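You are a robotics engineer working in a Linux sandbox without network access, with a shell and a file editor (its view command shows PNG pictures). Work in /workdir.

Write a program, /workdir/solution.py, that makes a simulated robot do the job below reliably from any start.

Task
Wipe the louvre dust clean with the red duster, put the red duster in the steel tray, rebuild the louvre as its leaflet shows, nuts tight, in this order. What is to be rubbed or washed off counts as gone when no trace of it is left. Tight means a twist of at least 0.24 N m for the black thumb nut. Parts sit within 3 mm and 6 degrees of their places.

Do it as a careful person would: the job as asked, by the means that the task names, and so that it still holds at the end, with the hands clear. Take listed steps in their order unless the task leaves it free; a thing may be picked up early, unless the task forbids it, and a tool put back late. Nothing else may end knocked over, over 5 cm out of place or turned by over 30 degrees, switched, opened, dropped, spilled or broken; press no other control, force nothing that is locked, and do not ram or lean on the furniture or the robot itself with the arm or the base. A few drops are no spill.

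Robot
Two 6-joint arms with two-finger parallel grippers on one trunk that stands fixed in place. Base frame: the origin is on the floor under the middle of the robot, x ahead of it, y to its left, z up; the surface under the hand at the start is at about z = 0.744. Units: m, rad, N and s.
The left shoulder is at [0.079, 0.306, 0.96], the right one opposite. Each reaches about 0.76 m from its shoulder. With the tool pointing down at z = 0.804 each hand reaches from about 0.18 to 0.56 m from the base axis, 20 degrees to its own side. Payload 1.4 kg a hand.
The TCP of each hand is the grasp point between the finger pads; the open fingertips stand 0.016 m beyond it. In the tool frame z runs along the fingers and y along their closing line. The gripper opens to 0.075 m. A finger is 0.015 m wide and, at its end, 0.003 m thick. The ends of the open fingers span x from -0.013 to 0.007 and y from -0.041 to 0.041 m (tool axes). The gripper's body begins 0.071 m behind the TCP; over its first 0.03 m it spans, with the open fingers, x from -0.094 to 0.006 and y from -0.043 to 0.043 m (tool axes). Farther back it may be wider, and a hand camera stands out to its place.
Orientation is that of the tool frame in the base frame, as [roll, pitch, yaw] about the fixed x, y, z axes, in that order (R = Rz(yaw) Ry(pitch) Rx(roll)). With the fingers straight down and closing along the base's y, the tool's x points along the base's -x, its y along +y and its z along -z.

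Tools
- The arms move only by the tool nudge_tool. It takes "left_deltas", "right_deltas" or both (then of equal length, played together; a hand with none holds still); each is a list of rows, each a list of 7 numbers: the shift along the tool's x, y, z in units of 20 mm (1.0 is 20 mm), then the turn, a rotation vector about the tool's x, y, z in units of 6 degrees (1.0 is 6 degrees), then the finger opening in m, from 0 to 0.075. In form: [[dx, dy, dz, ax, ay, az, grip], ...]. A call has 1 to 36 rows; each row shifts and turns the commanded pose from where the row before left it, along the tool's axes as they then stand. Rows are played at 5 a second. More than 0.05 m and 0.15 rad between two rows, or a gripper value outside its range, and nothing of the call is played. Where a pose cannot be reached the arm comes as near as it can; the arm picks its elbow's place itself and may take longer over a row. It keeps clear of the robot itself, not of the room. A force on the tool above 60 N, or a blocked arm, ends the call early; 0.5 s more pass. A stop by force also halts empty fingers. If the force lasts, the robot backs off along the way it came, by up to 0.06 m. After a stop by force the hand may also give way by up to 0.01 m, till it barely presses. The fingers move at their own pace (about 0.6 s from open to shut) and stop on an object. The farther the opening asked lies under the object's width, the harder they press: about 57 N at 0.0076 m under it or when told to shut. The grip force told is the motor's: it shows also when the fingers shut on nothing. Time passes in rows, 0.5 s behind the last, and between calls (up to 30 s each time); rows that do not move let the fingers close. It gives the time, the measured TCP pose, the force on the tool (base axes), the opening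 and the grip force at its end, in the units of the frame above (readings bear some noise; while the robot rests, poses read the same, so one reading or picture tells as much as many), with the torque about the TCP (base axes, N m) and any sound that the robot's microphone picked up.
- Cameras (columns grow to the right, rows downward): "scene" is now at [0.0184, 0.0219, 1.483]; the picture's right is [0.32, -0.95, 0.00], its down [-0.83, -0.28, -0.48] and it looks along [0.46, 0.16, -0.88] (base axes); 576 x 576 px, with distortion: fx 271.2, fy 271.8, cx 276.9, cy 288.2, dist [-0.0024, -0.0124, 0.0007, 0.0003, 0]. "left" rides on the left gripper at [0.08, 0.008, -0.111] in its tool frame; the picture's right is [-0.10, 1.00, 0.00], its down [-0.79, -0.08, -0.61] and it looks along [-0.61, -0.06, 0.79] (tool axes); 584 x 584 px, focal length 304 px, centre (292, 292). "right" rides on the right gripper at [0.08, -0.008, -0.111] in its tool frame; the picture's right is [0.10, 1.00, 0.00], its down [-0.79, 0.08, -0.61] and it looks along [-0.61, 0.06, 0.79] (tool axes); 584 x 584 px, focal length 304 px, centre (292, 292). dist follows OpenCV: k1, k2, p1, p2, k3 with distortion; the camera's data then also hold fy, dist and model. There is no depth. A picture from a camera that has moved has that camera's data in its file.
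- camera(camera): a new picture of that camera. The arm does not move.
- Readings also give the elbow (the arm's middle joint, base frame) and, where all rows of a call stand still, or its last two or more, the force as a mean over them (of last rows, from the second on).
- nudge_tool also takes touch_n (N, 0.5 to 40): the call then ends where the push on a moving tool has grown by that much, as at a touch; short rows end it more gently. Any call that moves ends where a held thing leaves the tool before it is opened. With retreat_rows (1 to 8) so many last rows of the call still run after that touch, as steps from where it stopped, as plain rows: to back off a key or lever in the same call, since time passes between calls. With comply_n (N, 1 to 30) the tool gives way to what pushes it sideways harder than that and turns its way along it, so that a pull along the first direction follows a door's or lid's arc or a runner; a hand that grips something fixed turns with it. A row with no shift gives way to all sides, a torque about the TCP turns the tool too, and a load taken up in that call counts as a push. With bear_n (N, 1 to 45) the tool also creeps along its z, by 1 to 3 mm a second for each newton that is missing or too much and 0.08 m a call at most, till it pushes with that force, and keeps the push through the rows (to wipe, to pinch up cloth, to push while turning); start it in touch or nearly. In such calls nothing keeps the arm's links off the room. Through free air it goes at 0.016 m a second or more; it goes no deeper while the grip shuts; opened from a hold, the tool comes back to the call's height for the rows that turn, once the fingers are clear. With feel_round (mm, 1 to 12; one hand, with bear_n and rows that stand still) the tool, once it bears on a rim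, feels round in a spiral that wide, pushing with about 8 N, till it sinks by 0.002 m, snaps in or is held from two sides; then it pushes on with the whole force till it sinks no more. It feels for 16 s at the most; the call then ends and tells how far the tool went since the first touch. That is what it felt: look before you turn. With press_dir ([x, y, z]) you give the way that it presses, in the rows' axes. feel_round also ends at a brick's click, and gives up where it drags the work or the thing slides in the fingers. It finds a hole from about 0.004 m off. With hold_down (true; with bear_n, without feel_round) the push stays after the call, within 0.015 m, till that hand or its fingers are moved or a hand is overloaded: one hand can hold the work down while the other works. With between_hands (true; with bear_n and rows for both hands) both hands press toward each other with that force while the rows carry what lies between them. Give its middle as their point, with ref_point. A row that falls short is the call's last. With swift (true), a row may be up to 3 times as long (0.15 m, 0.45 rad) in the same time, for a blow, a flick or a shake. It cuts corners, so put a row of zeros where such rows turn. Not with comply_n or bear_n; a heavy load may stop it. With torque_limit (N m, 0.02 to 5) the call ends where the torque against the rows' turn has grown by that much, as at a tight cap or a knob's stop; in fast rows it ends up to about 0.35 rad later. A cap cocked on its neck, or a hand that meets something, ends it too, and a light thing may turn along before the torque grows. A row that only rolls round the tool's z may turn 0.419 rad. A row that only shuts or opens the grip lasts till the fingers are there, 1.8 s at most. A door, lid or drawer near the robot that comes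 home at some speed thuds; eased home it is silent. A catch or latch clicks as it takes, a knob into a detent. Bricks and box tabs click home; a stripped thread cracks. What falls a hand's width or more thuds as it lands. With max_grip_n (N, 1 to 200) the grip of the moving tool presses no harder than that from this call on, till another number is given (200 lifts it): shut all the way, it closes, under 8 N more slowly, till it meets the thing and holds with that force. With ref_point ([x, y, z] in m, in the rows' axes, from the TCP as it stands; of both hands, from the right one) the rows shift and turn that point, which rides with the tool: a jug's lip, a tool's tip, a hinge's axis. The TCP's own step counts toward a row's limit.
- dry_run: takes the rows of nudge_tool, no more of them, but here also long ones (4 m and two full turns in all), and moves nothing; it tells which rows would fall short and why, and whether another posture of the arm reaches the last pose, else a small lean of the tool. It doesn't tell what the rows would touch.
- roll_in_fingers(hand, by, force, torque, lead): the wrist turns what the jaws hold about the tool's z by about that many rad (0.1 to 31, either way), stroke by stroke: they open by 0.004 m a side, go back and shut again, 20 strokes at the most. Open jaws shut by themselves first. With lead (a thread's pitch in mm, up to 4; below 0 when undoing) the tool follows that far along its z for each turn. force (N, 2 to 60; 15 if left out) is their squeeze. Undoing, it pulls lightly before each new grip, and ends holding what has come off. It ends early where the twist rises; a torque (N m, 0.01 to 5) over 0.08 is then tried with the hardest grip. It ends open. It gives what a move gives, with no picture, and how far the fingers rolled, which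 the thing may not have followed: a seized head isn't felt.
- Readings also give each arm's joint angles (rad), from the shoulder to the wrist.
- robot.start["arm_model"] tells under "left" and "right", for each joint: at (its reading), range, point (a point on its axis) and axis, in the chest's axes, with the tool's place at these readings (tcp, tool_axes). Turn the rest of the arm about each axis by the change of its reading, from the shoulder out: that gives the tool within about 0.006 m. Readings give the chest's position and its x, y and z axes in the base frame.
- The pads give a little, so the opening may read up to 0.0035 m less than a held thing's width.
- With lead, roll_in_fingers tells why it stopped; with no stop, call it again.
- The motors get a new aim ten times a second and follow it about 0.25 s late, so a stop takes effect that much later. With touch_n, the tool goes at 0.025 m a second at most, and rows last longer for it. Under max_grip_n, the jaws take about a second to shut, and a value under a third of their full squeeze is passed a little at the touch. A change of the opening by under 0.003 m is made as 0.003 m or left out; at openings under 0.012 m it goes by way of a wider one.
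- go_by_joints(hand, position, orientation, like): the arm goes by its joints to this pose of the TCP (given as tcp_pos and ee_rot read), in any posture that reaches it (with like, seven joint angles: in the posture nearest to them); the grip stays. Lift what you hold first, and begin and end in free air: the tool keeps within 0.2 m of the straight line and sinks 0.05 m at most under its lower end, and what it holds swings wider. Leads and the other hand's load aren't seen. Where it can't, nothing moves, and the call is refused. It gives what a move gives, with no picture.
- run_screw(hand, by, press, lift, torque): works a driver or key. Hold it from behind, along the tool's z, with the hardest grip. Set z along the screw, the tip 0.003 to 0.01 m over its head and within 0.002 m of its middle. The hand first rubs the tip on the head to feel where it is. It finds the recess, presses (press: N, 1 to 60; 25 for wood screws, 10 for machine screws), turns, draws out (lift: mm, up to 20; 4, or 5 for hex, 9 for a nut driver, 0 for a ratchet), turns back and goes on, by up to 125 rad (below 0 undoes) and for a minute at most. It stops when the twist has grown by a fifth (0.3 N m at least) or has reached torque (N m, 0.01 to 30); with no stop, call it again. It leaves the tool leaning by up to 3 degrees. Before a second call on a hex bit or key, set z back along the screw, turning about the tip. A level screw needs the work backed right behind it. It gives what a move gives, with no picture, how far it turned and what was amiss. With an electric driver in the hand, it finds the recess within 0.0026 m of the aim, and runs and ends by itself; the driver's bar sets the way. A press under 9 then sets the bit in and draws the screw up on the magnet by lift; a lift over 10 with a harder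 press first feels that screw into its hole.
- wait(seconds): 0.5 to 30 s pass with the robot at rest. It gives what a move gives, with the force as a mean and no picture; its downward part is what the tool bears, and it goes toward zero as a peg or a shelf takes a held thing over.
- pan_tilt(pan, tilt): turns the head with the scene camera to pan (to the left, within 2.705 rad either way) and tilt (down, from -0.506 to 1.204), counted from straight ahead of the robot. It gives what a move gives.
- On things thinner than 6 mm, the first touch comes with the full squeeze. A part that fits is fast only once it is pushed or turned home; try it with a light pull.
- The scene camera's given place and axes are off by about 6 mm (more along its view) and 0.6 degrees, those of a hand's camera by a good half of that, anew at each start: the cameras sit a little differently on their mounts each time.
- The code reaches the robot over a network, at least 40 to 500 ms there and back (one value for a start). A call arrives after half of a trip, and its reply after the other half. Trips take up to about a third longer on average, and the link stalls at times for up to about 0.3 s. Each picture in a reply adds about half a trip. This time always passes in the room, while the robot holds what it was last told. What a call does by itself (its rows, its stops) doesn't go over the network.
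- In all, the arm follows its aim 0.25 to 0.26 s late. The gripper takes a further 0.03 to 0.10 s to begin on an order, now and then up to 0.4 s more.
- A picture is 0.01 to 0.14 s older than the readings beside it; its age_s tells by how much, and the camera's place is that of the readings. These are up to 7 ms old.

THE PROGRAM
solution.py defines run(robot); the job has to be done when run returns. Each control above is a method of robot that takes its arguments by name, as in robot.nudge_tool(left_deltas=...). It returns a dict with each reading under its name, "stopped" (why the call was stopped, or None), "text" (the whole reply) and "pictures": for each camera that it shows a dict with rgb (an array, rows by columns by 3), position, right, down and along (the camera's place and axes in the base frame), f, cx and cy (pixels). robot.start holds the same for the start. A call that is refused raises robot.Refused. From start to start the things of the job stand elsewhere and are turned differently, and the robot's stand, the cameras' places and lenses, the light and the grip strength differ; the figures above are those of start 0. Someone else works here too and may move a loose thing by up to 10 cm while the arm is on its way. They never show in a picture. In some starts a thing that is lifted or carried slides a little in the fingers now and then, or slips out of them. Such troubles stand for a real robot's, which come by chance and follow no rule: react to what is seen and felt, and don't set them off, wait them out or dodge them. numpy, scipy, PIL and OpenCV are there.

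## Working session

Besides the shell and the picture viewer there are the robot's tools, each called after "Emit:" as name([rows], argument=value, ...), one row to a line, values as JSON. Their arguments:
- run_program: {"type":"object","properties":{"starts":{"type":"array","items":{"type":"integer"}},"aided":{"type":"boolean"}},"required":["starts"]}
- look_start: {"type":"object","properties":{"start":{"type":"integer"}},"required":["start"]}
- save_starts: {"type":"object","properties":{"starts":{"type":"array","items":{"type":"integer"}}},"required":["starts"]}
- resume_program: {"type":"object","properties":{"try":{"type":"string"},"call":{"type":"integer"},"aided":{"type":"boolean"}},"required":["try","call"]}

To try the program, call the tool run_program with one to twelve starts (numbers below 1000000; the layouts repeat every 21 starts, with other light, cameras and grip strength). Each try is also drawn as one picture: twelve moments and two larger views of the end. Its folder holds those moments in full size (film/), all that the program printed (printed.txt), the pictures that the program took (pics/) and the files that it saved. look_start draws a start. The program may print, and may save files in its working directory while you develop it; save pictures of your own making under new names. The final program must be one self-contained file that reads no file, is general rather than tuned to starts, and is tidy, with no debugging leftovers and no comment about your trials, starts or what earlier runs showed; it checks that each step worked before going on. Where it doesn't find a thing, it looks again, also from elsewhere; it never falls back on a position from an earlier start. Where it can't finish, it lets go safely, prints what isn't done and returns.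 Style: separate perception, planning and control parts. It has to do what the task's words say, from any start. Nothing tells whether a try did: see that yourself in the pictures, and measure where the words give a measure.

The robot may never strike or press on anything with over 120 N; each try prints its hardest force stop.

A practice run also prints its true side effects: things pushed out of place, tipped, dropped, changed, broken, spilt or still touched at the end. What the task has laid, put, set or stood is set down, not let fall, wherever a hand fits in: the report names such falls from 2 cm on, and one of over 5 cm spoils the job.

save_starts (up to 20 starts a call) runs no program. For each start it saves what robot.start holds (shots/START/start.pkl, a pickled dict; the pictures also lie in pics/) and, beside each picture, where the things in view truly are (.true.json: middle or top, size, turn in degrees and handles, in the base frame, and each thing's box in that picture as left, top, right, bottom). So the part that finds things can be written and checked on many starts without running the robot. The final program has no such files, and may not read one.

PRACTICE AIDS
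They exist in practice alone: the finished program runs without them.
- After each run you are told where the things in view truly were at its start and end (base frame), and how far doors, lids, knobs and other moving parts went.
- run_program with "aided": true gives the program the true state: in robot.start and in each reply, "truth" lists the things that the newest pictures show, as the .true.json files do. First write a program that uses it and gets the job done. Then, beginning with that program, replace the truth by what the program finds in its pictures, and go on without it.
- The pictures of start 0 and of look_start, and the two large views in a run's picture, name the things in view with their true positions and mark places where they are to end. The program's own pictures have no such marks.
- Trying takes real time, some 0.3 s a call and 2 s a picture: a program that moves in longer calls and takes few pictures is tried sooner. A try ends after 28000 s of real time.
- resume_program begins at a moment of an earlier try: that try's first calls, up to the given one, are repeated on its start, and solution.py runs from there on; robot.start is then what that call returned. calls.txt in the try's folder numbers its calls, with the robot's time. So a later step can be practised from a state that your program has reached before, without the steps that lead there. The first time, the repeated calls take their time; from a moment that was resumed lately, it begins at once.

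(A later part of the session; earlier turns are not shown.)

Emit:
run_program(starts=[4,9,13,1,2,3,5,6,7,8,10,12], aided=true)

```text
start 4: the program ran to its end; ended at 1999 s after 984 calls; force stops 0; side effects: none; picture: runs/020_start4/film.png
truly, at the start (base frame, m): red duster middle [0.557, -0.413, 0.752], its own corners [[0.574, -0.342, 0.751], [0.588, -0.407, 0.742], [0.666, -0.46, 0.744], [0.535, -0.357, 0.752]], 34% lying open; louvre dust middle [0.581, -0.15, 0.778], turned -101.0 degrees; steel tray top [0.362, -0.579, 0.745], turned -88.0 degrees; washed vane middle [0.489, 0.202, 0.762], turned -101.0 degrees; washed vane middle [0.484, 0.176, 0.762], turned -101.0 degrees; washed vane middle [0.479, 0.151, 0.762], turned -101.0 degrees; washed vane middle [0.474, 0.125, 0.762], turned -101.0 degrees; washed vane middle [0.469, 0.1, 0.762], turned -101.0 degrees; washed vane middle [0.361, -0.34, 0.762], turned -107.0 degrees; washed vane middle [0.354, -0.365, 0.762], turned -107.0 degrees; washed vane middle [0.347, -0.39, 0.762], turned -107.0 degrees; washed vane middle [0.339, -0.415, 0.762], turned -107.0 degrees; tie bar middle [0.644, -0.225, 0.749], turned -87.0 degrees; trim strip middle [0.61, 0.288, 0.756], turned -11.0 degrees; trim strip middle [0.598, 0.23, 0.756], turned -11.0 degrees; black thumb nut middle [0.379, 0.069, 0.748], turned 94.0 degrees
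truly, at the end (base frame, m): red duster middle [0.366, -0.574, 0.758], its own corners [[0.411, -0.553, 0.746], [0.395, -0.572, 0.746], [0.444, -0.607, 0.746], [0.37, -0.525, 0.757]], 25% lying open; steel tray top [0.362, -0.579, 0.745], turned -88.0 degrees; washed vane middle [0.473, -0.014, 0.764], turned -101.0 degrees; washed vane middle [0.466, -0.041, 0.764], turned -101.0 degrees; washed vane middle [0.462, -0.07, 0.764], turned -101.0 degrees; washed vane middle [0.455, -0.096, 0.764], turned -101.0 degrees; washed vane middle [0.451, -0.124, 0.764], turned -101.0 degrees; washed vane middle [0.444, -0.151, 0.764], turned -101.0 degrees; washed vane middle [0.439, -0.179, 0.764], turned -101.0 degrees; washed vane middle [0.436, -0.207, 0.764], turned -101.0 degrees; washed vane middle [0.428, -0.234, 0.764], turned -101.0 degrees; tie bar middle [0.451, -0.123, 0.778], turned -101.0 degrees; trim strip middle [0.499, -0.168, 0.78], turned -102.0 degrees; trim strip middle [0.537, -0.142, 0.78], turned -101.0 degrees; black thumb nut middle [0.508, -0.286, 0.79], turned -20.0 degrees; black thumb nut middle [0.412, 0.02, 0.784], turned -23.0 degrees
Not done, as no trim strip is to be found: fitting the near trim strip, fitting and tightening nut 1, fitting and tightening nut 2, fitting and tightening nut 3, fitting and tightening nut 4.
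Not done, as the right arm stopped: stopped in row 17 (right hand): the held thing left the tool; the commanded pose is now the measured one: fitting and tightening nut 2, fitting and tightening nut 3, fitting and tightening nut 4.
Not done, as the thumb nut does not come to hand: fitting and tightening nut 3, fitting and tightening nut 4.
Not done, as the thumb nut does not come to hand: fitting and tightening nut 4.

start 9: the program ran to its end; ended at 2044 s after 836 calls; force stops 0; side effects: none; picture: runs/020_start9/film.png
truly, at the start (base frame, m): red duster middle [0.606, 0.012, 0.757], its own corners [[0.584, 0.103, 0.739], [0.574, -0.017, 0.739], [0.664, -0.044, 0.74], [0.635, 0.027, 0.739]], 31% lying open; louvre dust middle [0.462, 0.335, 0.775], turned -84.0 degrees; steel tray top [0.361, -0.128, 0.742], turned -76.0 degrees; washed vane middle [0.257, 0.634, 0.759], turned -94.0 degrees; washed vane middle [0.255, 0.608, 0.759], turned -94.0 degrees; washed vane middle [0.253, 0.582, 0.759], turned -94.0 degrees; washed vane middle [0.251, 0.556, 0.759], turned -94.0 degrees; washed vane middle [0.249, 0.53, 0.759], turned -94.0 degrees; washed vane middle [0.317, 0.079, 0.759], turned -86.0 degrees; washed vane middle [0.319, 0.053, 0.759], turned -86.0 degrees; washed vane middle [0.321, 0.027, 0.759], turned -86.0 degrees; washed vane middle [0.323, 0.001, 0.759], turned -86.0 degrees; tie bar middle [0.563, 0.328, 0.746], turned -102.0 degrees; trim strip middle [0.361, 0.817, 0.753], turned -3.0 degrees; trim strip middle [0.358, 0.757, 0.753], turned -3.0 degrees; black thumb nut middle [0.359, 0.221, 0.745], turned 28.0 degrees
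truly, at the end (base frame, m): red duster middle [0.365, -0.119, 0.764], its own corners [[0.398, -0.078, 0.743], [0.282, -0.101, 0.743], [0.324, -0.154, 0.752], [0.43, -0.143, 0.749]], 22% lying open; steel tray top [0.361, -0.128, 0.742], turned -76.0 degrees; washed vane middle [0.32, 0.404, 0.761], turned -84.0 degrees; washed vane middle [0.317, 0.432, 0.761], turned -84.0 degrees; washed vane middle [0.324, 0.376, 0.761], turned -84.0 degrees; washed vane middle [0.326, 0.348, 0.761], turned -84.0 degrees; washed vane middle [0.329, 0.32, 0.761], turned -84.0 degrees; washed vane middle [0.331, 0.293, 0.761], turned -84.0 degrees; washed vane middle [0.335, 0.265, 0.761], turned -84.0 degrees; washed vane middle [0.339, 0.237, 0.761], turned -84.0 degrees; washed vane middle [0.34, 0.209, 0.761], turned -84.0 degrees; tie bar middle [0.33, 0.32, 0.775], turned 96.0 degrees; trim strip middle [0.243, 0.312, 0.777], turned -84.0 degrees; trim strip middle [0.417, 0.33, 0.777], turned -84.0 degrees; black thumb nut middle [0.227, 0.459, 0.787], turned 24.0 degrees; black thumb nut middle [0.401, 0.477, 0.787], turned -127.0 degrees
Not done, as the left arm stopped: stopped in row 23 (left hand): the held thing left the tool; the commanded pose is now the measured one: fitting and tightening nut 1, fitting and tightening nut 2, fitting and tightening nut 3, fitting and tightening nut 4.
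Not done, as the left arm stopped: stopped in row 16 (left hand): the held thing left the tool; the commanded pose is now the measured one: fitting and tightening nut 3, fitting and tightening nut 4.
Not done, as no hand can get at the thumb nut: fitting and tightening nut 4.

start 13: the program ran to its end; ended at 1643 s after 727 calls; force stops 0; side effects: none; picture: runs/020_start13/film.png
truly, at the start (base frame, m): red duster middle [0.49, -0.432, 0.762], its own corners [[0.479, -0.394, 0.741], [0.42, -0.403, 0.746], [0.492, -0.489, 0.746], [0.521, -0.402, 0.748]], 22% lying open; louvre dust middle [0.479, -0.126, 0.777], turned -99.0 degrees; washed vane middle [0.343, 0.228, 0.761], turned -96.0 degrees; washed vane middle [0.34, 0.202, 0.761], turned -96.0 degrees; washed vane middle [0.337, 0.176, 0.761], turned -96.0 degrees; washed vane middle [0.334, 0.151, 0.761], turned -96.0 degrees; washed vane middle [0.331, 0.125, 0.761], turned -96.0 degrees; washed vane middle [0.26, -0.325, 0.761], turned -101.0 degrees; washed vane middle [0.255, -0.35, 0.761], turned -101.0 degrees; washed vane middle [0.251, -0.376, 0.761], turned -101.0 degrees; washed vane middle [0.246, -0.401, 0.761], turned -101.0 degrees; tie bar middle [0.561, -0.162, 0.749], turned -99.0 degrees; trim strip middle [0.456, 0.33, 0.756], turned -5.0 degrees; trim strip middle [0.451, 0.27, 0.756], turned -5.0 degrees; black thumb nut middle [0.537, 0.423, 0.747], turned -156.0 degrees; black thumb nut middle [0.554, 0.126, 0.747], turned 164.0 degrees
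truly, at the end (base frame, m): red duster middle [0.316, -0.573, 0.763], its own corners [[0.298, -0.52, 0.745], [0.253, -0.519, 0.747], [0.295, -0.625, 0.764], [0.349, -0.561, 0.749]], 22% lying open; steel tray top [0.308, -0.564, 0.745], turned -80.0 degrees; washed vane middle [0.364, 0.005, 0.763], turned -99.0 degrees; washed vane middle [0.36, -0.022, 0.763], turned -99.0 degrees; washed vane middle [0.355, -0.05, 0.763], turned -99.0 degrees; washed vane middle [0.351, -0.078, 0.763], turned -99.0 degrees; washed vane middle [0.347, -0.105, 0.763], turned -99.0 degrees; washed vane middle [0.26, -0.325, 0.761], turned -101.0 degrees; washed vane middle [0.255, -0.35, 0.761], turned -101.0 degrees; washed vane middle [0.251, -0.376, 0.761], turned -101.0 degrees; washed vane middle [0.246, -0.401, 0.761], turned -101.0 degrees; tie bar middle [0.349, -0.106, 0.778], turned -99.0 degrees; trim strip middle [0.262, -0.094, 0.78], turned -99.0 degrees; trim strip middle [0.435, -0.119, 0.78], turned -99.0 degrees; black thumb nut middle [0.284, 0.054, 0.789], turned 173.0 degrees; black thumb nut middle [0.457, 0.027, 0.789], turned 154.0 degrees
Not done, as no hand can get at the vane: fitting vane 6, fitting vane 7, fitting vane 8, fitting vane 9, fitting the tie bar, fitting the far trim strip, fitting the near trim strip, fitting and tightening nut 1, fitting and tightening nut 2, fitting and tightening nut 3, fitting and tightening nut 4.
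Not done, as no hand can get at the vane: fitting vane 7, fitting vane 8, fitting vane 9, fitting the tie bar, fitting the far trim strip, fitting the near trim strip, fitting and tightening nut 1, fitting and tightening nut 2, fitting and tightening nut 3, fitting and tightening nut 4.
Not done, as no hand can get at the vane: fitting vane 8, fitting vane 9, fitting the tie bar, fitting the far trim strip, fitting the near trim strip, fitting and tightening nut 1, fitting and tightening nut 2, fitting and tightening nut 3, fitting and tightening nut 4.
Not done, as no hand can get at the vane: fitting vane 9, fitting the tie bar, fitting the far trim strip, fitting the near trim strip, fitting and tightening nut 1, fitting and tightening nut 2, fitting and tightening nut 3, fitting and tightening nut 4.
Not done, as the thumb nut does not come to hand: fitting and tightening nut 4.

start 1: the program ran to its end; ended at 1907 s after 839 calls; force stops 0; side effects: none; picture: runs/020_start1/film.png
truly, at the start (base frame, m): red duster middle [0.685, 0.097, 0.742], its own corners [[0.643, 0.042, 0.739], [0.676, 0.103, 0.766], [0.673, 0.021, 0.742], [0.683, 0.042, 0.735]], 32% lying open; louvre dust middle [0.542, 0.354, 0.768], turned -79.0 degrees; steel tray top [0.553, -0.125, 0.735], turned -79.0 degrees; washed vane middle [0.331, 0.639, 0.752], turned -81.0 degrees; washed vane middle [0.335, 0.613, 0.752], turned -81.0 degrees; washed vane middle [0.339, 0.588, 0.752], turned -81.0 degrees; washed vane middle [0.343, 0.562, 0.752], turned -81.0 degrees; washed vane middle [0.348, 0.536, 0.752], turned -81.0 degrees; washed vane middle [0.422, 0.084, 0.752], turned -78.0 degrees; washed vane middle [0.427, 0.059, 0.752], turned -78.0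 degrees; washed vane middle [0.433, 0.034, 0.752], turned -78.0 degrees; washed vane middle [0.438, 0.008, 0.752], turned -78.0 degrees; tie bar middle [0.609, 0.365, 0.739], turned -82.0 degrees; trim strip middle [0.464, 0.775, 0.746], turned 28.0 degrees; black thumb nut middle [0.4, 0.3, 0.738], turned -63.0 degrees; black thumb nut middle [0.413, 0.377, 0.738], turned 164.0 degrees
truly, at the end (base frame, m): red duster middle [0.565, -0.111, 0.746], its own corners [[0.52, -0.158, 0.74], [0.566, -0.11, 0.752], [0.543, -0.174, 0.737], [0.547, -0.135, 0.738]], 27% lying open; steel tray top [0.553, -0.125, 0.735], turned -79.0 degrees; washed vane middle [0.389, 0.437, 0.754], turned -79.0 degrees; washed vane middle [0.395, 0.41, 0.754], turned -79.0 degrees; washed vane middle [0.4, 0.383, 0.754], turned -79.0 degrees; washed vane middle [0.406, 0.356, 0.754], turned -79.0 degrees; washed vane middle [0.411, 0.328, 0.754], turned -79.0 degrees; washed vane middle [0.416, 0.3, 0.754], turned -79.0 degrees; washed vane middle [0.423, 0.273, 0.754], turned -79.0 degrees; washed vane middle [0.428, 0.246, 0.754], turned -79.0 degrees; washed vane middle [0.433, 0.219, 0.754], turned -79.0 degrees; tie bar middle [0.411, 0.329, 0.768], turned 101.0 degrees; trim strip middle [0.325, 0.31, 0.77], turned -79.0 degrees; trim strip middle [0.499, 0.346, 0.77], turned -79.0 degrees; black thumb nut middle [0.527, 0.2, 0.78], turned -111.0 degrees; black thumb nut middle [0.469, 0.49, 0.78], turned 179.0 degrees
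Not done, as the left arm stopped: stopped in row 18 (left hand): the held thing left the tool; the commanded pose is now the measured one: fitting and tightening nut 2, fitting and tightening nut 3, fitting and tightening nut 4.
Not done, as the thumb nut does not go into its seat: fitting and tightening nut 3, fitting and tightening nut 4.

start 2: the program ran to its end; ended at 1595 s after 750 calls; force stops 0; side effects: none; picture: runs/020_start2/film.png
truly, at the start (base frame, m): red duster middle [0.462, -0.153, 0.757], its own corners [[0.42, -0.145, 0.744], [0.385, -0.18, 0.746], [0.424, -0.19, 0.744], [0.46, -0.218, 0.746]], 24% lying open; louvre dust middle [0.52, 0.177, 0.78], turned -101.0 degrees; steel tray top [0.315, -0.273, 0.747], turned -117.0 degrees; washed vane middle [0.473, 0.514, 0.764], turned -103.0 degrees; washed vane middle [0.467, 0.489, 0.764], turned -103.0 degrees; washed vane middle [0.461, 0.463, 0.764], turned -103.0 degrees; washed vane middle [0.455, 0.438, 0.764], turned -103.0 degrees; washed vane middle [0.449, 0.413, 0.764], turned -103.0 degrees; washed vane middle [0.309, -0.025, 0.764], turned -97.0 degrees; washed vane middle [0.305, -0.051, 0.764], turned -97.0 degrees; washed vane middle [0.302, -0.077, 0.764], turned -97.0 degrees; washed vane middle [0.299, -0.102, 0.764], turned -97.0 degrees; tie bar middle [0.605, 0.143, 0.751], turned -75.0 degrees; trim strip middle [0.52, 0.625, 0.758], turned -11.0 degrees; trim strip middle [0.509, 0.566, 0.758], turned -11.0 degrees; black thumb nut middle [0.594, 0.676, 0.75], turned 3.0 degrees
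truly, at the end (base frame, m): red duster middle [0.33, -0.278, 0.764], its own corners [[0.342, -0.268, 0.748], [0.286, -0.259, 0.751], [0.299, -0.302, 0.75], [0.311, -0.327, 0.757]], 17% lying open; steel tray top [0.315, -0.273, 0.747], turned -117.0 degrees; washed vane middle [0.404, 0.284, 0.766], turned -101.0 degrees; washed vane middle [0.411, 0.311, 0.766], turned -101.0 degrees; washed vane middle [0.399, 0.256, 0.766], turned -101.0 degrees; washed vane middle [0.394, 0.229, 0.766], turned -101.0 degrees; washed vane middle [0.389, 0.201, 0.766], turned -101.0 degrees; washed vane middle [0.384, 0.174, 0.766], turned -101.0 degrees; washed vane middle [0.378, 0.147, 0.766], turned -101.0 degrees; washed vane middle [0.373, 0.119, 0.766], turned -101.0 degrees; washed vane middle [0.369, 0.091, 0.766], turned -101.0 degrees; tie bar middle [0.647, 0.163, 0.748], turned -83.0 degrees; trim strip middle [0.303, 0.219, 0.782], turned -101.0 degrees; trim strip middle [0.476, 0.186, 0.782], turned -101.0 degrees; black thumb nut middle [0.275, 0.072, 0.792], turned -97.0 degrees; black thumb nut middle [0.447, 0.04, 0.792], turned 64.0 degrees
Not done, as the fingers did not get the tie bar: fitting the tie bar, fitting the far trim strip, fitting the near trim strip, fitting and tightening nut 1, fitting and tightening nut 2, fitting and tightening nut 3, fitting and tightening nut 4.
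Not done, as the left arm stopped: stopped in row 17 (left hand): the held thing left the tool; the commanded pose is now the measured one: fitting and tightening nut 1, fitting and tightening nut 2, fitting and tightening nut 3, fitting and tightening nut 4.

start 3: the program ran to its end; ended at 2232 s after 933 calls; force stops 0; side effects: none; picture: runs/020_start3/film.png
truly, at the start (base frame, m): red duster middle [0.584, -0.137, 0.752], its own corners [[0.556, -0.088, 0.735], [0.531, -0.122, 0.736], [0.544, -0.148, 0.74], [0.638, -0.158, 0.738]], 32% lying open; louvre dust middle [0.538, 0.184, 0.771], turned -100.0 degrees; steel tray top [0.366, -0.254, 0.738], turned -96.0 degrees; washed vane middle [0.454, 0.519, 0.755], turned -99.0 degrees; washed vane middle [0.45, 0.493, 0.755], turned -99.0 degrees; washed vane middle [0.446, 0.467, 0.755], turned -99.0 degrees; washed vane middle [0.442, 0.442, 0.755], turned -99.0 degrees; washed vane middle [0.438, 0.416, 0.755], turned -99.0 degrees; washed vane middle [0.334, -0.007, 0.755], turned -96.0 degrees; washed vane middle [0.331, -0.033, 0.755], turned -96.0 degrees; washed vane middle [0.329, -0.059, 0.755], turned -96.0 degrees; washed vane middle [0.326, -0.085, 0.755], turned -96.0 degrees; tie bar middle [0.591, 0.113, 0.742], turned -108.0 degrees; trim strip middle [0.529, 0.632, 0.749], turned -18.0 degrees; trim strip middle [0.511, 0.575, 0.749], turned -18.0 degrees; black thumb nut middle [0.639, 0.458, 0.741], turned -106.0 degrees
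truly, at the end (base frame, m): red duster middle [0.37, -0.26, 0.752], its own corners [[0.337, -0.195, 0.749], [0.34, -0.208, 0.739], [0.373, -0.239, 0.741], [0.434, -0.306, 0.743]], 30% lying open; steel tray top [0.366, -0.254, 0.738], turned -96.0 degrees; washed vane middle [0.422, 0.291, 0.757], turned -101.0 degrees; washed vane middle [0.428, 0.318, 0.757], turned -100.0 degrees; washed vane middle [0.417, 0.263, 0.757], turned -101.0 degrees; washed vane middle [0.413, 0.236, 0.757], turned -101.0 degrees; washed vane middle [0.407, 0.208, 0.757], turned -101.0 degrees; washed vane middle [0.402, 0.181, 0.757], turned -101.0 degrees; washed vane middle [0.397, 0.153, 0.757], turned -100.0 degrees; washed vane middle [0.392, 0.126, 0.757], turned -100.0 degrees; washed vane middle [0.387, 0.098, 0.757], turned -100.0 degrees; tie bar middle [0.407, 0.208, 0.771], turned -100.0 degrees; trim strip middle [0.322, 0.225, 0.773], turned -101.0 degrees; trim strip middle [0.494, 0.193, 0.773], turned -100.0 degrees; black thumb nut middle [0.349, 0.369, 0.783], turned -94.0 degrees; black thumb nut middle [0.295, 0.078, 0.783], turned -139.0 degrees
Not done, as the left arm stopped: stopped in row 17 (left hand): the held thing left the tool; the commanded pose is now the measured one: fitting and tightening nut 1, fitting and tightening nut 2, fitting and tightening nut 3, fitting and tightening nut 4.
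Not done, as the left arm stopped: stopped in row 23 (left hand): the held thing left the tool; the commanded pose is now the measured one: fitting and tightening nut 2, fitting and tightening nut 3, fitting and tightening nut 4.
Not done, as the left arm stopped: stopped in row 22 (left hand): the held thing left the tool; the commanded pose is now the measured one: fitting and tightening nut 4.

start 5: the program ran to its end; ended at 1479 s after 717 calls; force stops 0; side effects: none; picture: runs/020_start5/film.png
truly, at the start (base frame, m): red duster middle [0.548, 0.13, 0.76], its own corners [[0.467, 0.152, 0.758], [0.519, 0.087, 0.748], [0.565, 0.037, 0.758], [0.633, 0.162, 0.751]], 43% lying open; louvre dust middle [0.443, 0.412, 0.784], turned -76.0 degrees; steel tray top [0.415, -0.033, 0.751], turned -86.0 degrees; washed vane middle [0.236, 0.689, 0.768], turned -77.0 degrees; washed vane middle [0.242, 0.663, 0.768], turned -77.0 degrees; washed vane middle [0.248, 0.638, 0.768], turned -77.0 degrees; washed vane middle [0.253, 0.613, 0.768], turned -77.0 degrees; washed vane middle [0.259, 0.587, 0.768], turned -77.0 degrees; washed vane middle [0.363, 0.174, 0.768], turned -68.0 degrees; washed vane middle [0.372, 0.15, 0.768], turned -68.0 degrees; washed vane middle [0.382, 0.126, 0.768], turned -68.0 degrees; washed vane middle [0.392, 0.102, 0.768], turned -68.0 degrees; tie bar middle [0.581, 0.385, 0.755], turned -78.0 degrees; trim strip middle [0.246, 0.857, 0.762], turned 0.0 degrees; trim strip middle [0.246, 0.797, 0.762], turned 0.0 degrees; black thumb nut middle [0.406, 0.701, 0.753], turned -48.0 degrees
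truly, at the end (base frame, m): red duster middle [0.425, -0.028, 0.768], its own corners [[0.46, 0.028, 0.762], [0.387, 0.003, 0.752], [0.436, -0.098, 0.753], [0.491, 0.025, 0.753]], 31% lying open; washed vane middle [0.287, 0.488, 0.77], turned -76.0 degrees; washed vane middle [0.294, 0.461, 0.77], turned -76.0 degrees; washed vane middle [0.3, 0.434, 0.77], turned -76.0 degrees; washed vane middle [0.307, 0.407, 0.77], turned -76.0 degrees; washed vane middle [0.313, 0.38, 0.77], turned -76.0 degrees; washed vane middle [0.32, 0.353, 0.77], turned -76.0 degrees; washed vane middle [0.328, 0.326, 0.77], turned -76.0 degrees; washed vane middle [0.334, 0.299, 0.77], turned -76.0 degrees; washed vane middle [0.34, 0.271, 0.77], turned -76.0 degrees; tie bar middle [0.313, 0.38, 0.784], turned 104.0 degrees; trim strip middle [0.246, 0.857, 0.762], turned 0.0 degrees; trim strip middle [0.399, 0.401, 0.786], turned -76.0 degrees; black thumb nut middle [0.264, 0.215, 0.795], turned -153.0 degrees; black thumb nut middle [0.434, 0.257, 0.795], turned -59.0 degrees; black thumb nut middle [0.363, 0.545, 0.795], turned 66.0 degrees
Not done, as no hand can get at the trim strip: fitting the near trim strip, fitting and tightening nut 1, fitting and tightening nut 2, fitting and tightening nut 3, fitting and tightening nut 4.

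start 6: the program ran to its end; ended at 1739 s after 807 calls; force stops 0; side effects: none; picture: runs/020_start6/film.png
truly, at the start (base frame, m): red duster middle [0.532, -0.454, 0.756], its own corners [[0.594, -0.426, 0.737], [0.457, -0.475, 0.737], [0.511, -0.527, 0.738], [0.527, -0.385, 0.74]], 28% lying open; louvre dust middle [0.54, -0.12, 0.773], turned -97.0 degrees; steel tray top [0.346, -0.575, 0.74], turned -109.0 degrees; washed vane middle [0.419, 0.227, 0.757], turned -93.0 degrees; washed vane middle [0.418, 0.201, 0.757], turned -93.0 degrees; washed vane middle [0.417, 0.175, 0.757], turned -93.0 degrees; washed vane middle [0.415, 0.149, 0.757], turned -93.0 degrees; washed vane middle [0.414, 0.123, 0.757], turned -93.0 degrees; washed vane middle [0.337, -0.334, 0.757], turned -94.0 degrees; washed vane middle [0.336, -0.36, 0.757], turned -94.0 degrees; washed vane middle [0.334, -0.386, 0.757], turned -94.0 degrees; washed vane middle [0.332, -0.412, 0.757], turned -94.0 degrees; tie bar middle [0.598, -0.135, 0.744], turned -103.0 degrees; trim strip middle [0.6, 0.343, 0.751], turned -6.0 degrees; trim strip middle [0.593, 0.283, 0.751], turned -6.0 degrees; black thumb nut middle [0.388, -0.04, 0.743], turned 30.0 degrees
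truly, at the end (base frame, m): red duster middle [0.357, -0.576, 0.755], its own corners [[0.415, -0.599, 0.745], [0.32, -0.529, 0.741], [0.298, -0.579, 0.742], [0.393, -0.526, 0.744]], 23% lying open; steel tray top [0.346, -0.575, 0.74], turned -109.0 degrees; washed vane middle [0.423, 0.007, 0.759], turned -97.0 degrees; washed vane middle [0.417, -0.02, 0.759], turned -97.0 degrees; washed vane middle [0.415, -0.048, 0.759], turned -97.0 degrees; washed vane middle [0.41, -0.075, 0.759], turned -97.0 degrees; washed vane middle [0.407, -0.103, 0.759], turned -97.0 degrees; washed vane middle [0.403, -0.131, 0.759], turned -97.0 degrees; washed vane middle [0.4, -0.159, 0.759], turned -97.0 degrees; washed vane middle [0.397, -0.187, 0.759], turned -97.0 degrees; washed vane middle [0.393, -0.215, 0.759], turned -97.0 degrees; tie bar middle [0.408, -0.104, 0.773], turned -97.0 degrees; trim strip middle [0.321, -0.092, 0.775], turned -97.0 degrees; trim strip middle [0.495, -0.116, 0.775], turned -97.0 degrees; black thumb nut middle [0.34, 0.054, 0.785], turned 40.0 degrees; black thumb nut middle [0.312, -0.236, 0.789], turned 126.0 degrees
Not done, as no hand can get at the thumb nut: fitting and tightening nut 4.

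start 7: the program ran to its end; ended at 1979 s after 786 calls; force stops 0; side effects: none; picture: runs/020_start7/film.png
truly, at the start (base frame, m): red duster middle [0.56, -0.194, 0.756], its own corners [[0.51, -0.157, 0.739], [0.542, -0.217, 0.738], [0.604, -0.255, 0.738], [0.603, -0.162, 0.745]], 30% lying open; louvre dust middle [0.465, 0.074, 0.774], turned -77.0 degrees; steel tray top [0.492, -0.428, 0.741], turned -88.0 degrees; washed vane middle [0.221, 0.337, 0.758], turned -74.0 degrees; washed vane middle [0.228, 0.312, 0.758], turned -74.0 degrees; washed vane middle [0.235, 0.287, 0.758], turned -74.0 degrees; washed vane middle [0.242, 0.262, 0.758], turned -74.0 degrees; washed vane middle [0.25, 0.237, 0.758], turned -74.0 degrees; washed vane middle [0.377, -0.178, 0.758], turned -64.0 degrees; washed vane middle [0.388, -0.202, 0.758], turned -64.0 degrees; washed vane middle [0.399, -0.225, 0.758], turned -64.0 degrees; washed vane middle [0.411, -0.248, 0.758], turned -64.0 degrees; tie bar middle [0.577, 0.134, 0.745], turned 96.0 degrees; trim strip middle [0.286, 0.515, 0.752], turned 11.0 degrees; trim strip middle [0.298, 0.456, 0.752], turned 11.0 degrees; black thumb nut middle [0.405, 0.39, 0.744], turned 20.0 degrees
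truly, at the end (base frame, m): red duster middle [0.496, -0.438, 0.759], its own corners [[0.451, -0.404, 0.742], [0.481, -0.457, 0.742], [0.55, -0.458, 0.745], [0.538, -0.415, 0.743]], 27% lying open; steel tray top [0.492, -0.428, 0.741], turned -88.0 degrees; washed vane middle [0.221, 0.337, 0.758], turned -74.0 degrees; washed vane middle [0.228, 0.312, 0.758], turned -74.0 degrees; washed vane middle [0.235, 0.287, 0.758], turned -74.0 degrees; washed vane middle [0.242, 0.262, 0.758], turned -74.0 degrees; washed vane middle [0.25, 0.237, 0.758], turned -74.0 degrees; washed vane middle [0.315, 0.125, 0.76], turned -77.0 degrees; washed vane middle [0.322, 0.098, 0.76], turned -77.0 degrees; washed vane middle [0.329, 0.07, 0.76], turned -77.0 degrees; washed vane middle [0.335, 0.043, 0.76], turned -77.0 degrees; tie bar middle [0.336, 0.044, 0.774], turned 103.0 degrees; trim strip middle [0.279, 0.516, 0.752], turned 11.0 degrees; trim strip middle [0.251, 0.024, 0.776], turned -77.0 degrees; black thumb nut middle [0.455, -0.081, 0.786], turned -40.0 degrees; black thumb nut middle [0.387, 0.207, 0.786], turned -69.0 degrees
Not done, as no hand can get at the vane: fitting vane 1, fitting vane 2, fitting vane 3, fitting vane 4, fitting vane 5, fitting vane 6, fitting vane 7, fitting vane 8, fitting vane 9, fitting the tie bar, fitting the far trim strip, fitting the near trim strip, fitting and tightening nut 1, fitting and tightening nut 2, fitting and tightening nut 3, fitting and tightening nut 4.
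Not done, as no hand can get at the vane: fitting vane 6, fitting vane 7, fitting vane 8, fitting vane 9, fitting the tie bar, fitting the far trim strip, fitting the near trim strip, fitting and tightening nut 1, fitting and tightening nut 2, fitting and tightening nut 3, fitting and tightening nut 4.
Not done, as no hand can get at the vane: fitting vane 7, fitting vane 8, fitting vane 9, fitting the tie bar, fitting the far trim strip, fitting the near trim strip, fitting and tightening nut 1, fitting and tightening nut 2, fitting and tightening nut 3, fitting and tightening nut 4.
Not done, as no hand can get at the vane: fitting vane 8, fitting vane 9, fitting the tie bar, fitting the far trim strip, fitting the near trim strip, fitting and tightening nut 1, fitting and tightening nut 2, fitting and tightening nut 3, fitting and tightening nut 4.
Not done, as no hand can get at the vane: fitting vane 9, fitting the tie bar, fitting the far trim strip, fitting the near trim strip, fitting and tightening nut 1, fitting and tightening nut 2, fitting and tightening nut 3, fitting and tightening nut 4.
Not done, as the trim strip does not go into its seat: fitting the far trim strip, fitting the near trim strip, fitting and tightening nut 1, fitting and tightening nut 2, fitting and tightening nut 3, fitting and tightening nut 4.

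start 8: the program ran to its end; ended at 1890 s after 821 calls; force stops 0; side effects: none; picture: runs/020_start8/film.png
truly, at the start (base frame, m): red duster middle [0.556, -0.166, 0.751], its own corners [[0.514, -0.14, 0.735], [0.482, -0.171, 0.734], [0.519, -0.19, 0.736], [0.608, -0.193, 0.738]], 33% lying open; louvre dust middle [0.54, 0.153, 0.77], turned -103.0 degrees; steel tray top [0.268, -0.258, 0.738], turned -85.0 degrees; washed vane middle [0.473, 0.499, 0.755], turned -105.0 degrees; washed vane middle [0.466, 0.474, 0.755], turned -105.0 degrees; washed vane middle [0.459, 0.449, 0.755], turned -105.0 degrees; washed vane middle [0.452, 0.424, 0.755], turned -105.0 degrees; washed vane middle [0.445, 0.399, 0.755], turned -105.0 degrees; washed vane middle [0.327, -0.034, 0.755], turned -99.0 degrees; washed vane middle [0.323, -0.06, 0.755], turned -99.0 degrees; washed vane middle [0.319, -0.085, 0.755], turned -99.0 degrees; washed vane middle [0.315, -0.111, 0.755], turned -99.0 degrees; tie bar middle [0.634, 0.099, 0.742], turned 62.0 degrees; trim strip middle [0.586, 0.602, 0.749], turned -9.0 degrees; trim strip middle [0.577, 0.543, 0.749], turned -9.0 degrees; black thumb nut middle [0.375, 0.163, 0.74], turned -3.0 degrees
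truly, at the end (base frame, m): red duster middle [0.262, -0.277, 0.752], its own corners [[0.274, -0.298, 0.747], [0.234, -0.248, 0.74], [0.247, -0.253, 0.739], [0.328, -0.278, 0.742]], 20% lying open; steel tray top [0.268, -0.258, 0.738], turned -85.0 degrees; washed vane middle [0.429, 0.266, 0.757], turned -103.0 degrees; washed vane middle [0.436, 0.293, 0.757], turned -103.0 degrees; washed vane middle [0.424, 0.238, 0.757], turned -103.0 degrees; washed vane middle [0.417, 0.211, 0.757], turned -103.0 degrees; washed vane middle [0.41, 0.184, 0.757], turned -103.0 degrees; washed vane middle [0.403, 0.157, 0.757], turned -103.0 degrees; washed vane middle [0.397, 0.129, 0.757], turned -103.0 degrees; washed vane middle [0.39, 0.102, 0.757], turned -103.0 degrees; washed vane middle [0.385, 0.074, 0.757], turned -103.0 degrees; tie bar middle [0.411, 0.185, 0.771], turned 77.0 degrees; trim strip middle [0.586, 0.6, 0.749], turned -10.0 degrees; trim strip middle [0.496, 0.164, 0.773], turned -103.0 degrees; black thumb nut middle [0.461, 0.02, 0.782], turned -21.0 degrees; black thumb nut middle [0.291, 0.059, 0.782], turned -92.0 degrees
Not done, as the trim strip does not go into its seat: fitting the near trim strip, fitting and tightening nut 1, fitting and tightening nut 2, fitting and tightening nut 3, fitting and tightening nut 4.
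Not done, as the left arm stopped: stopped in row 23 (left hand): the held thing left the tool; the commanded pose is now the measured one: fitting and tightening nut 3, fitting and tightening nut 4.

start 10: the program ran to its end; ended at 2030 s after 812 calls; force stops 0; side effects: none; picture: runs/020_start10/film.png
truly, at the start (base frame, m): red duster middle [0.515, -0.155, 0.756], its own corners [[0.454, -0.097, 0.754], [0.47, -0.179, 0.744], [0.487, -0.244, 0.754], [0.605, -0.165, 0.747]], 43% lying open; louvre dust middle [0.554, 0.144, 0.779], turned -104.0 degrees; steel tray top [0.344, -0.277, 0.747], turned -90.0 degrees; washed vane middle [0.455, 0.492, 0.764], turned -99.0 degrees; washed vane middle [0.452, 0.467, 0.764], turned -99.0 degrees; washed vane middle [0.448, 0.441, 0.764], turned -99.0 degrees; washed vane middle [0.444, 0.415, 0.764], turned -99.0 degrees; washed vane middle [0.44, 0.39, 0.764], turned -99.0 degrees; washed vane middle [0.364, -0.058, 0.764], turned -102.0 degrees; washed vane middle [0.359, -0.083, 0.764], turned -102.0 degrees; washed vane middle [0.353, -0.109, 0.764], turned -102.0 degrees; washed vane middle [0.348, -0.134, 0.764], turned -102.0 degrees; tie bar middle [0.657, 0.202, 0.751], turned -103.0 degrees; trim strip middle [0.59, 0.633, 0.758], turned -11.0 degrees; trim strip middle [0.579, 0.574, 0.758], turned -11.0 degrees; black thumb nut middle [0.443, 0.192, 0.749], turned 83.0 degrees
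truly, at the end (base frame, m): red duster middle [0.344, -0.295, 0.763], its own corners [[0.282, -0.245, 0.758], [0.272, -0.25, 0.748], [0.384, -0.245, 0.75], [0.42, -0.34, 0.749]], 26% lying open; steel tray top [0.344, -0.277, 0.747], turned -90.0 degrees; washed vane middle [0.444, 0.257, 0.766], turned -104.0 degrees; washed vane middle [0.453, 0.284, 0.766], turned -104.0 degrees; washed vane middle [0.439, 0.23, 0.766], turned -104.0 degrees; washed vane middle [0.43, 0.203, 0.766], turned -104.0 degrees; washed vane middle [0.425, 0.176, 0.766], turned -104.0 degrees; washed vane middle [0.419, 0.149, 0.766], turned -104.0 degrees; washed vane middle [0.41, 0.122, 0.766], turned -104.0 degrees; washed vane middle [0.404, 0.095, 0.766], turned -104.0 degrees; washed vane middle [0.397, 0.068, 0.766], turned -104.0 degrees; tie bar middle [0.657, 0.202, 0.751], turned -103.0 degrees; trim strip middle [0.34, 0.198, 0.782], turned -104.0 degrees; trim strip middle [0.51, 0.156, 0.782], turned -104.0 degrees; black thumb nut middle [0.474, 0.011, 0.791], turned 59.0 degrees; black thumb nut middle [0.375, 0.341, 0.791], turned -110.0 degrees
Not done, as no hand can get at the tie bar: fitting the tie bar, fitting the far trim strip, fitting the near trim strip, fitting and tightening nut 1, fitting and tightening nut 2, fitting and tightening nut 3, fitting and tightening nut 4.
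Not done, as the left arm stopped: stopped in row 25 (left hand): the held thing left the tool; the commanded pose is now the measured one: fitting and tightening nut 3, fitting and tightening nut 4.
Not done, as the left arm stopped: stopped in row 23 (left hand): the held thing left the tool; the commanded pose is now the measured one: fitting and tightening nut 4.

start 12: the program ran to its end; ended at 1983 s after 957 calls; force stops 0; side effects: none; picture: runs/020_start12/film.png
truly, at the start (base frame, m): red duster middle [0.709, -0.143, 0.751], its own corners [[0.623, -0.098, 0.769], [0.692, -0.176, 0.74], [0.661, -0.212, 0.736], [0.731, -0.139, 0.736]], 27% lying open; louvre dust middle [0.599, 0.078, 0.772], turned -79.0 degrees; steel tray top [0.547, -0.408, 0.739], turned -88.0 degrees; washed vane middle [0.419, 0.366, 0.756], turned -91.0 degrees; washed vane middle [0.419, 0.34, 0.756], turned -91.0 degrees; washed vane middle [0.419, 0.314, 0.756], turned -91.0 degrees; washed vane middle [0.418, 0.288, 0.756], turned -91.0 degrees; washed vane middle [0.418, 0.262, 0.756], turned -91.0 degrees; washed vane middle [0.474, -0.19, 0.756], turned -73.0 degrees; washed vane middle [0.482, -0.215, 0.756], turned -73.0 degrees; washed vane middle [0.489, -0.24, 0.756], turned -73.0 degrees; washed vane middle [0.496, -0.265, 0.756], turned -73.0 degrees; tie bar middle [0.681, 0.174, 0.743], turned 116.0 degrees; trim strip middle [0.434, 0.521, 0.75], turned 9.0 degrees; trim strip middle [0.444, 0.462, 0.75], turned 9.0 degrees; black thumb nut middle [0.472, 0.02, 0.741], turned 100.0 degrees
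truly, at the end (base frame, m): red duster middle [0.709, -0.143, 0.75], its own corners [[0.623, -0.099, 0.769], [0.694, -0.179, 0.739], [0.66, -0.212, 0.736], [0.731, -0.139, 0.736]], 28% lying open; louvre dust middle [0.599, 0.078, 0.772], turned -79.0 degrees; steel tray top [0.547, -0.408, 0.739], turned -88.0 degrees; washed vane middle [0.447, 0.163, 0.758], turned -79.0 degrees; washed vane middle [0.452, 0.135, 0.758], turned -79.0 degrees; washed vane middle [0.457, 0.107, 0.758], turned -79.0 degrees; washed vane middle [0.462, 0.079, 0.758], turned -79.0 degrees; washed vane middle [0.469, 0.052, 0.758], turned -79.0 degrees; washed vane middle [0.478, -0.003, 0.758], turned -79.0 degrees; washed vane middle [0.475, 0.025, 0.758], turned -79.0 degrees; washed vane middle [0.49, -0.057, 0.758], turned -79.0 degrees; washed vane middle [0.493, -0.24, 0.755], turned -82.0 degrees; tie bar middle [0.468, 0.052, 0.772], turned 101.0 degrees; trim strip middle [0.383, 0.035, 0.774], turned -79.0 degrees; trim strip middle [0.555, 0.069, 0.774], turned -79.0 degrees; black thumb nut middle [0.353, 0.18, 0.783], turned 115.0 degrees
Not done, as no hand can get at the duster: wiping the dust off, putting the duster in the tray, clearing the frame's opening, fitting vane 1, fitting vane 2, fitting vane 3, fitting vane 4, fitting vane 5, fitting vane 6, fitting vane 7, fitting vane 8, fitting vane 9, fitting the tie bar, fitting the far trim strip, fitting the near trim strip, fitting and tightening nut 1, fitting and tightening nut 2, fitting and tightening nut 3, fitting and tightening nut 4.
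Not done, as no hand can get at the duster: putting the duster in the tray, clearing the frame's opening, fitting vane 1, fitting vane 2, fitting vane 3, fitting vane 4, fitting vane 5, fitting vane 6, fitting vane 7, fitting vane 8, fitting vane 9, fitting the tie bar, fitting the far trim strip, fitting the near trim strip, fitting and tightening nut 1, fitting and tightening nut 2, fitting and tightening nut 3, fitting and tightening nut 4.
Not done, as the vane is not seen down in its seat: fitting vane 8, fitting vane 9, fitting the tie bar, fitting the far trim strip, fitting the near trim strip, fitting and tightening nut 1, fitting and tightening nut 2, fitting and tightening nut 3, fitting and tightening nut 4.
Not done, as no hand can get at the thumb nut: fitting and tightening nut 2, fitting and tightening nut 3, fitting and tightening nut 4.
Not done, as the left arm stopped: stopped in row 16 (left hand): the held thing left the tool; the commanded pose is now the measured one: fitting and tightening nut 3, fitting and tightening nut 4.
Not done, as the right arm stopped: stopped in row 23 (right hand): the held thing left the tool; the commanded pose is now the measured one: fitting and tightening nut 4.
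```

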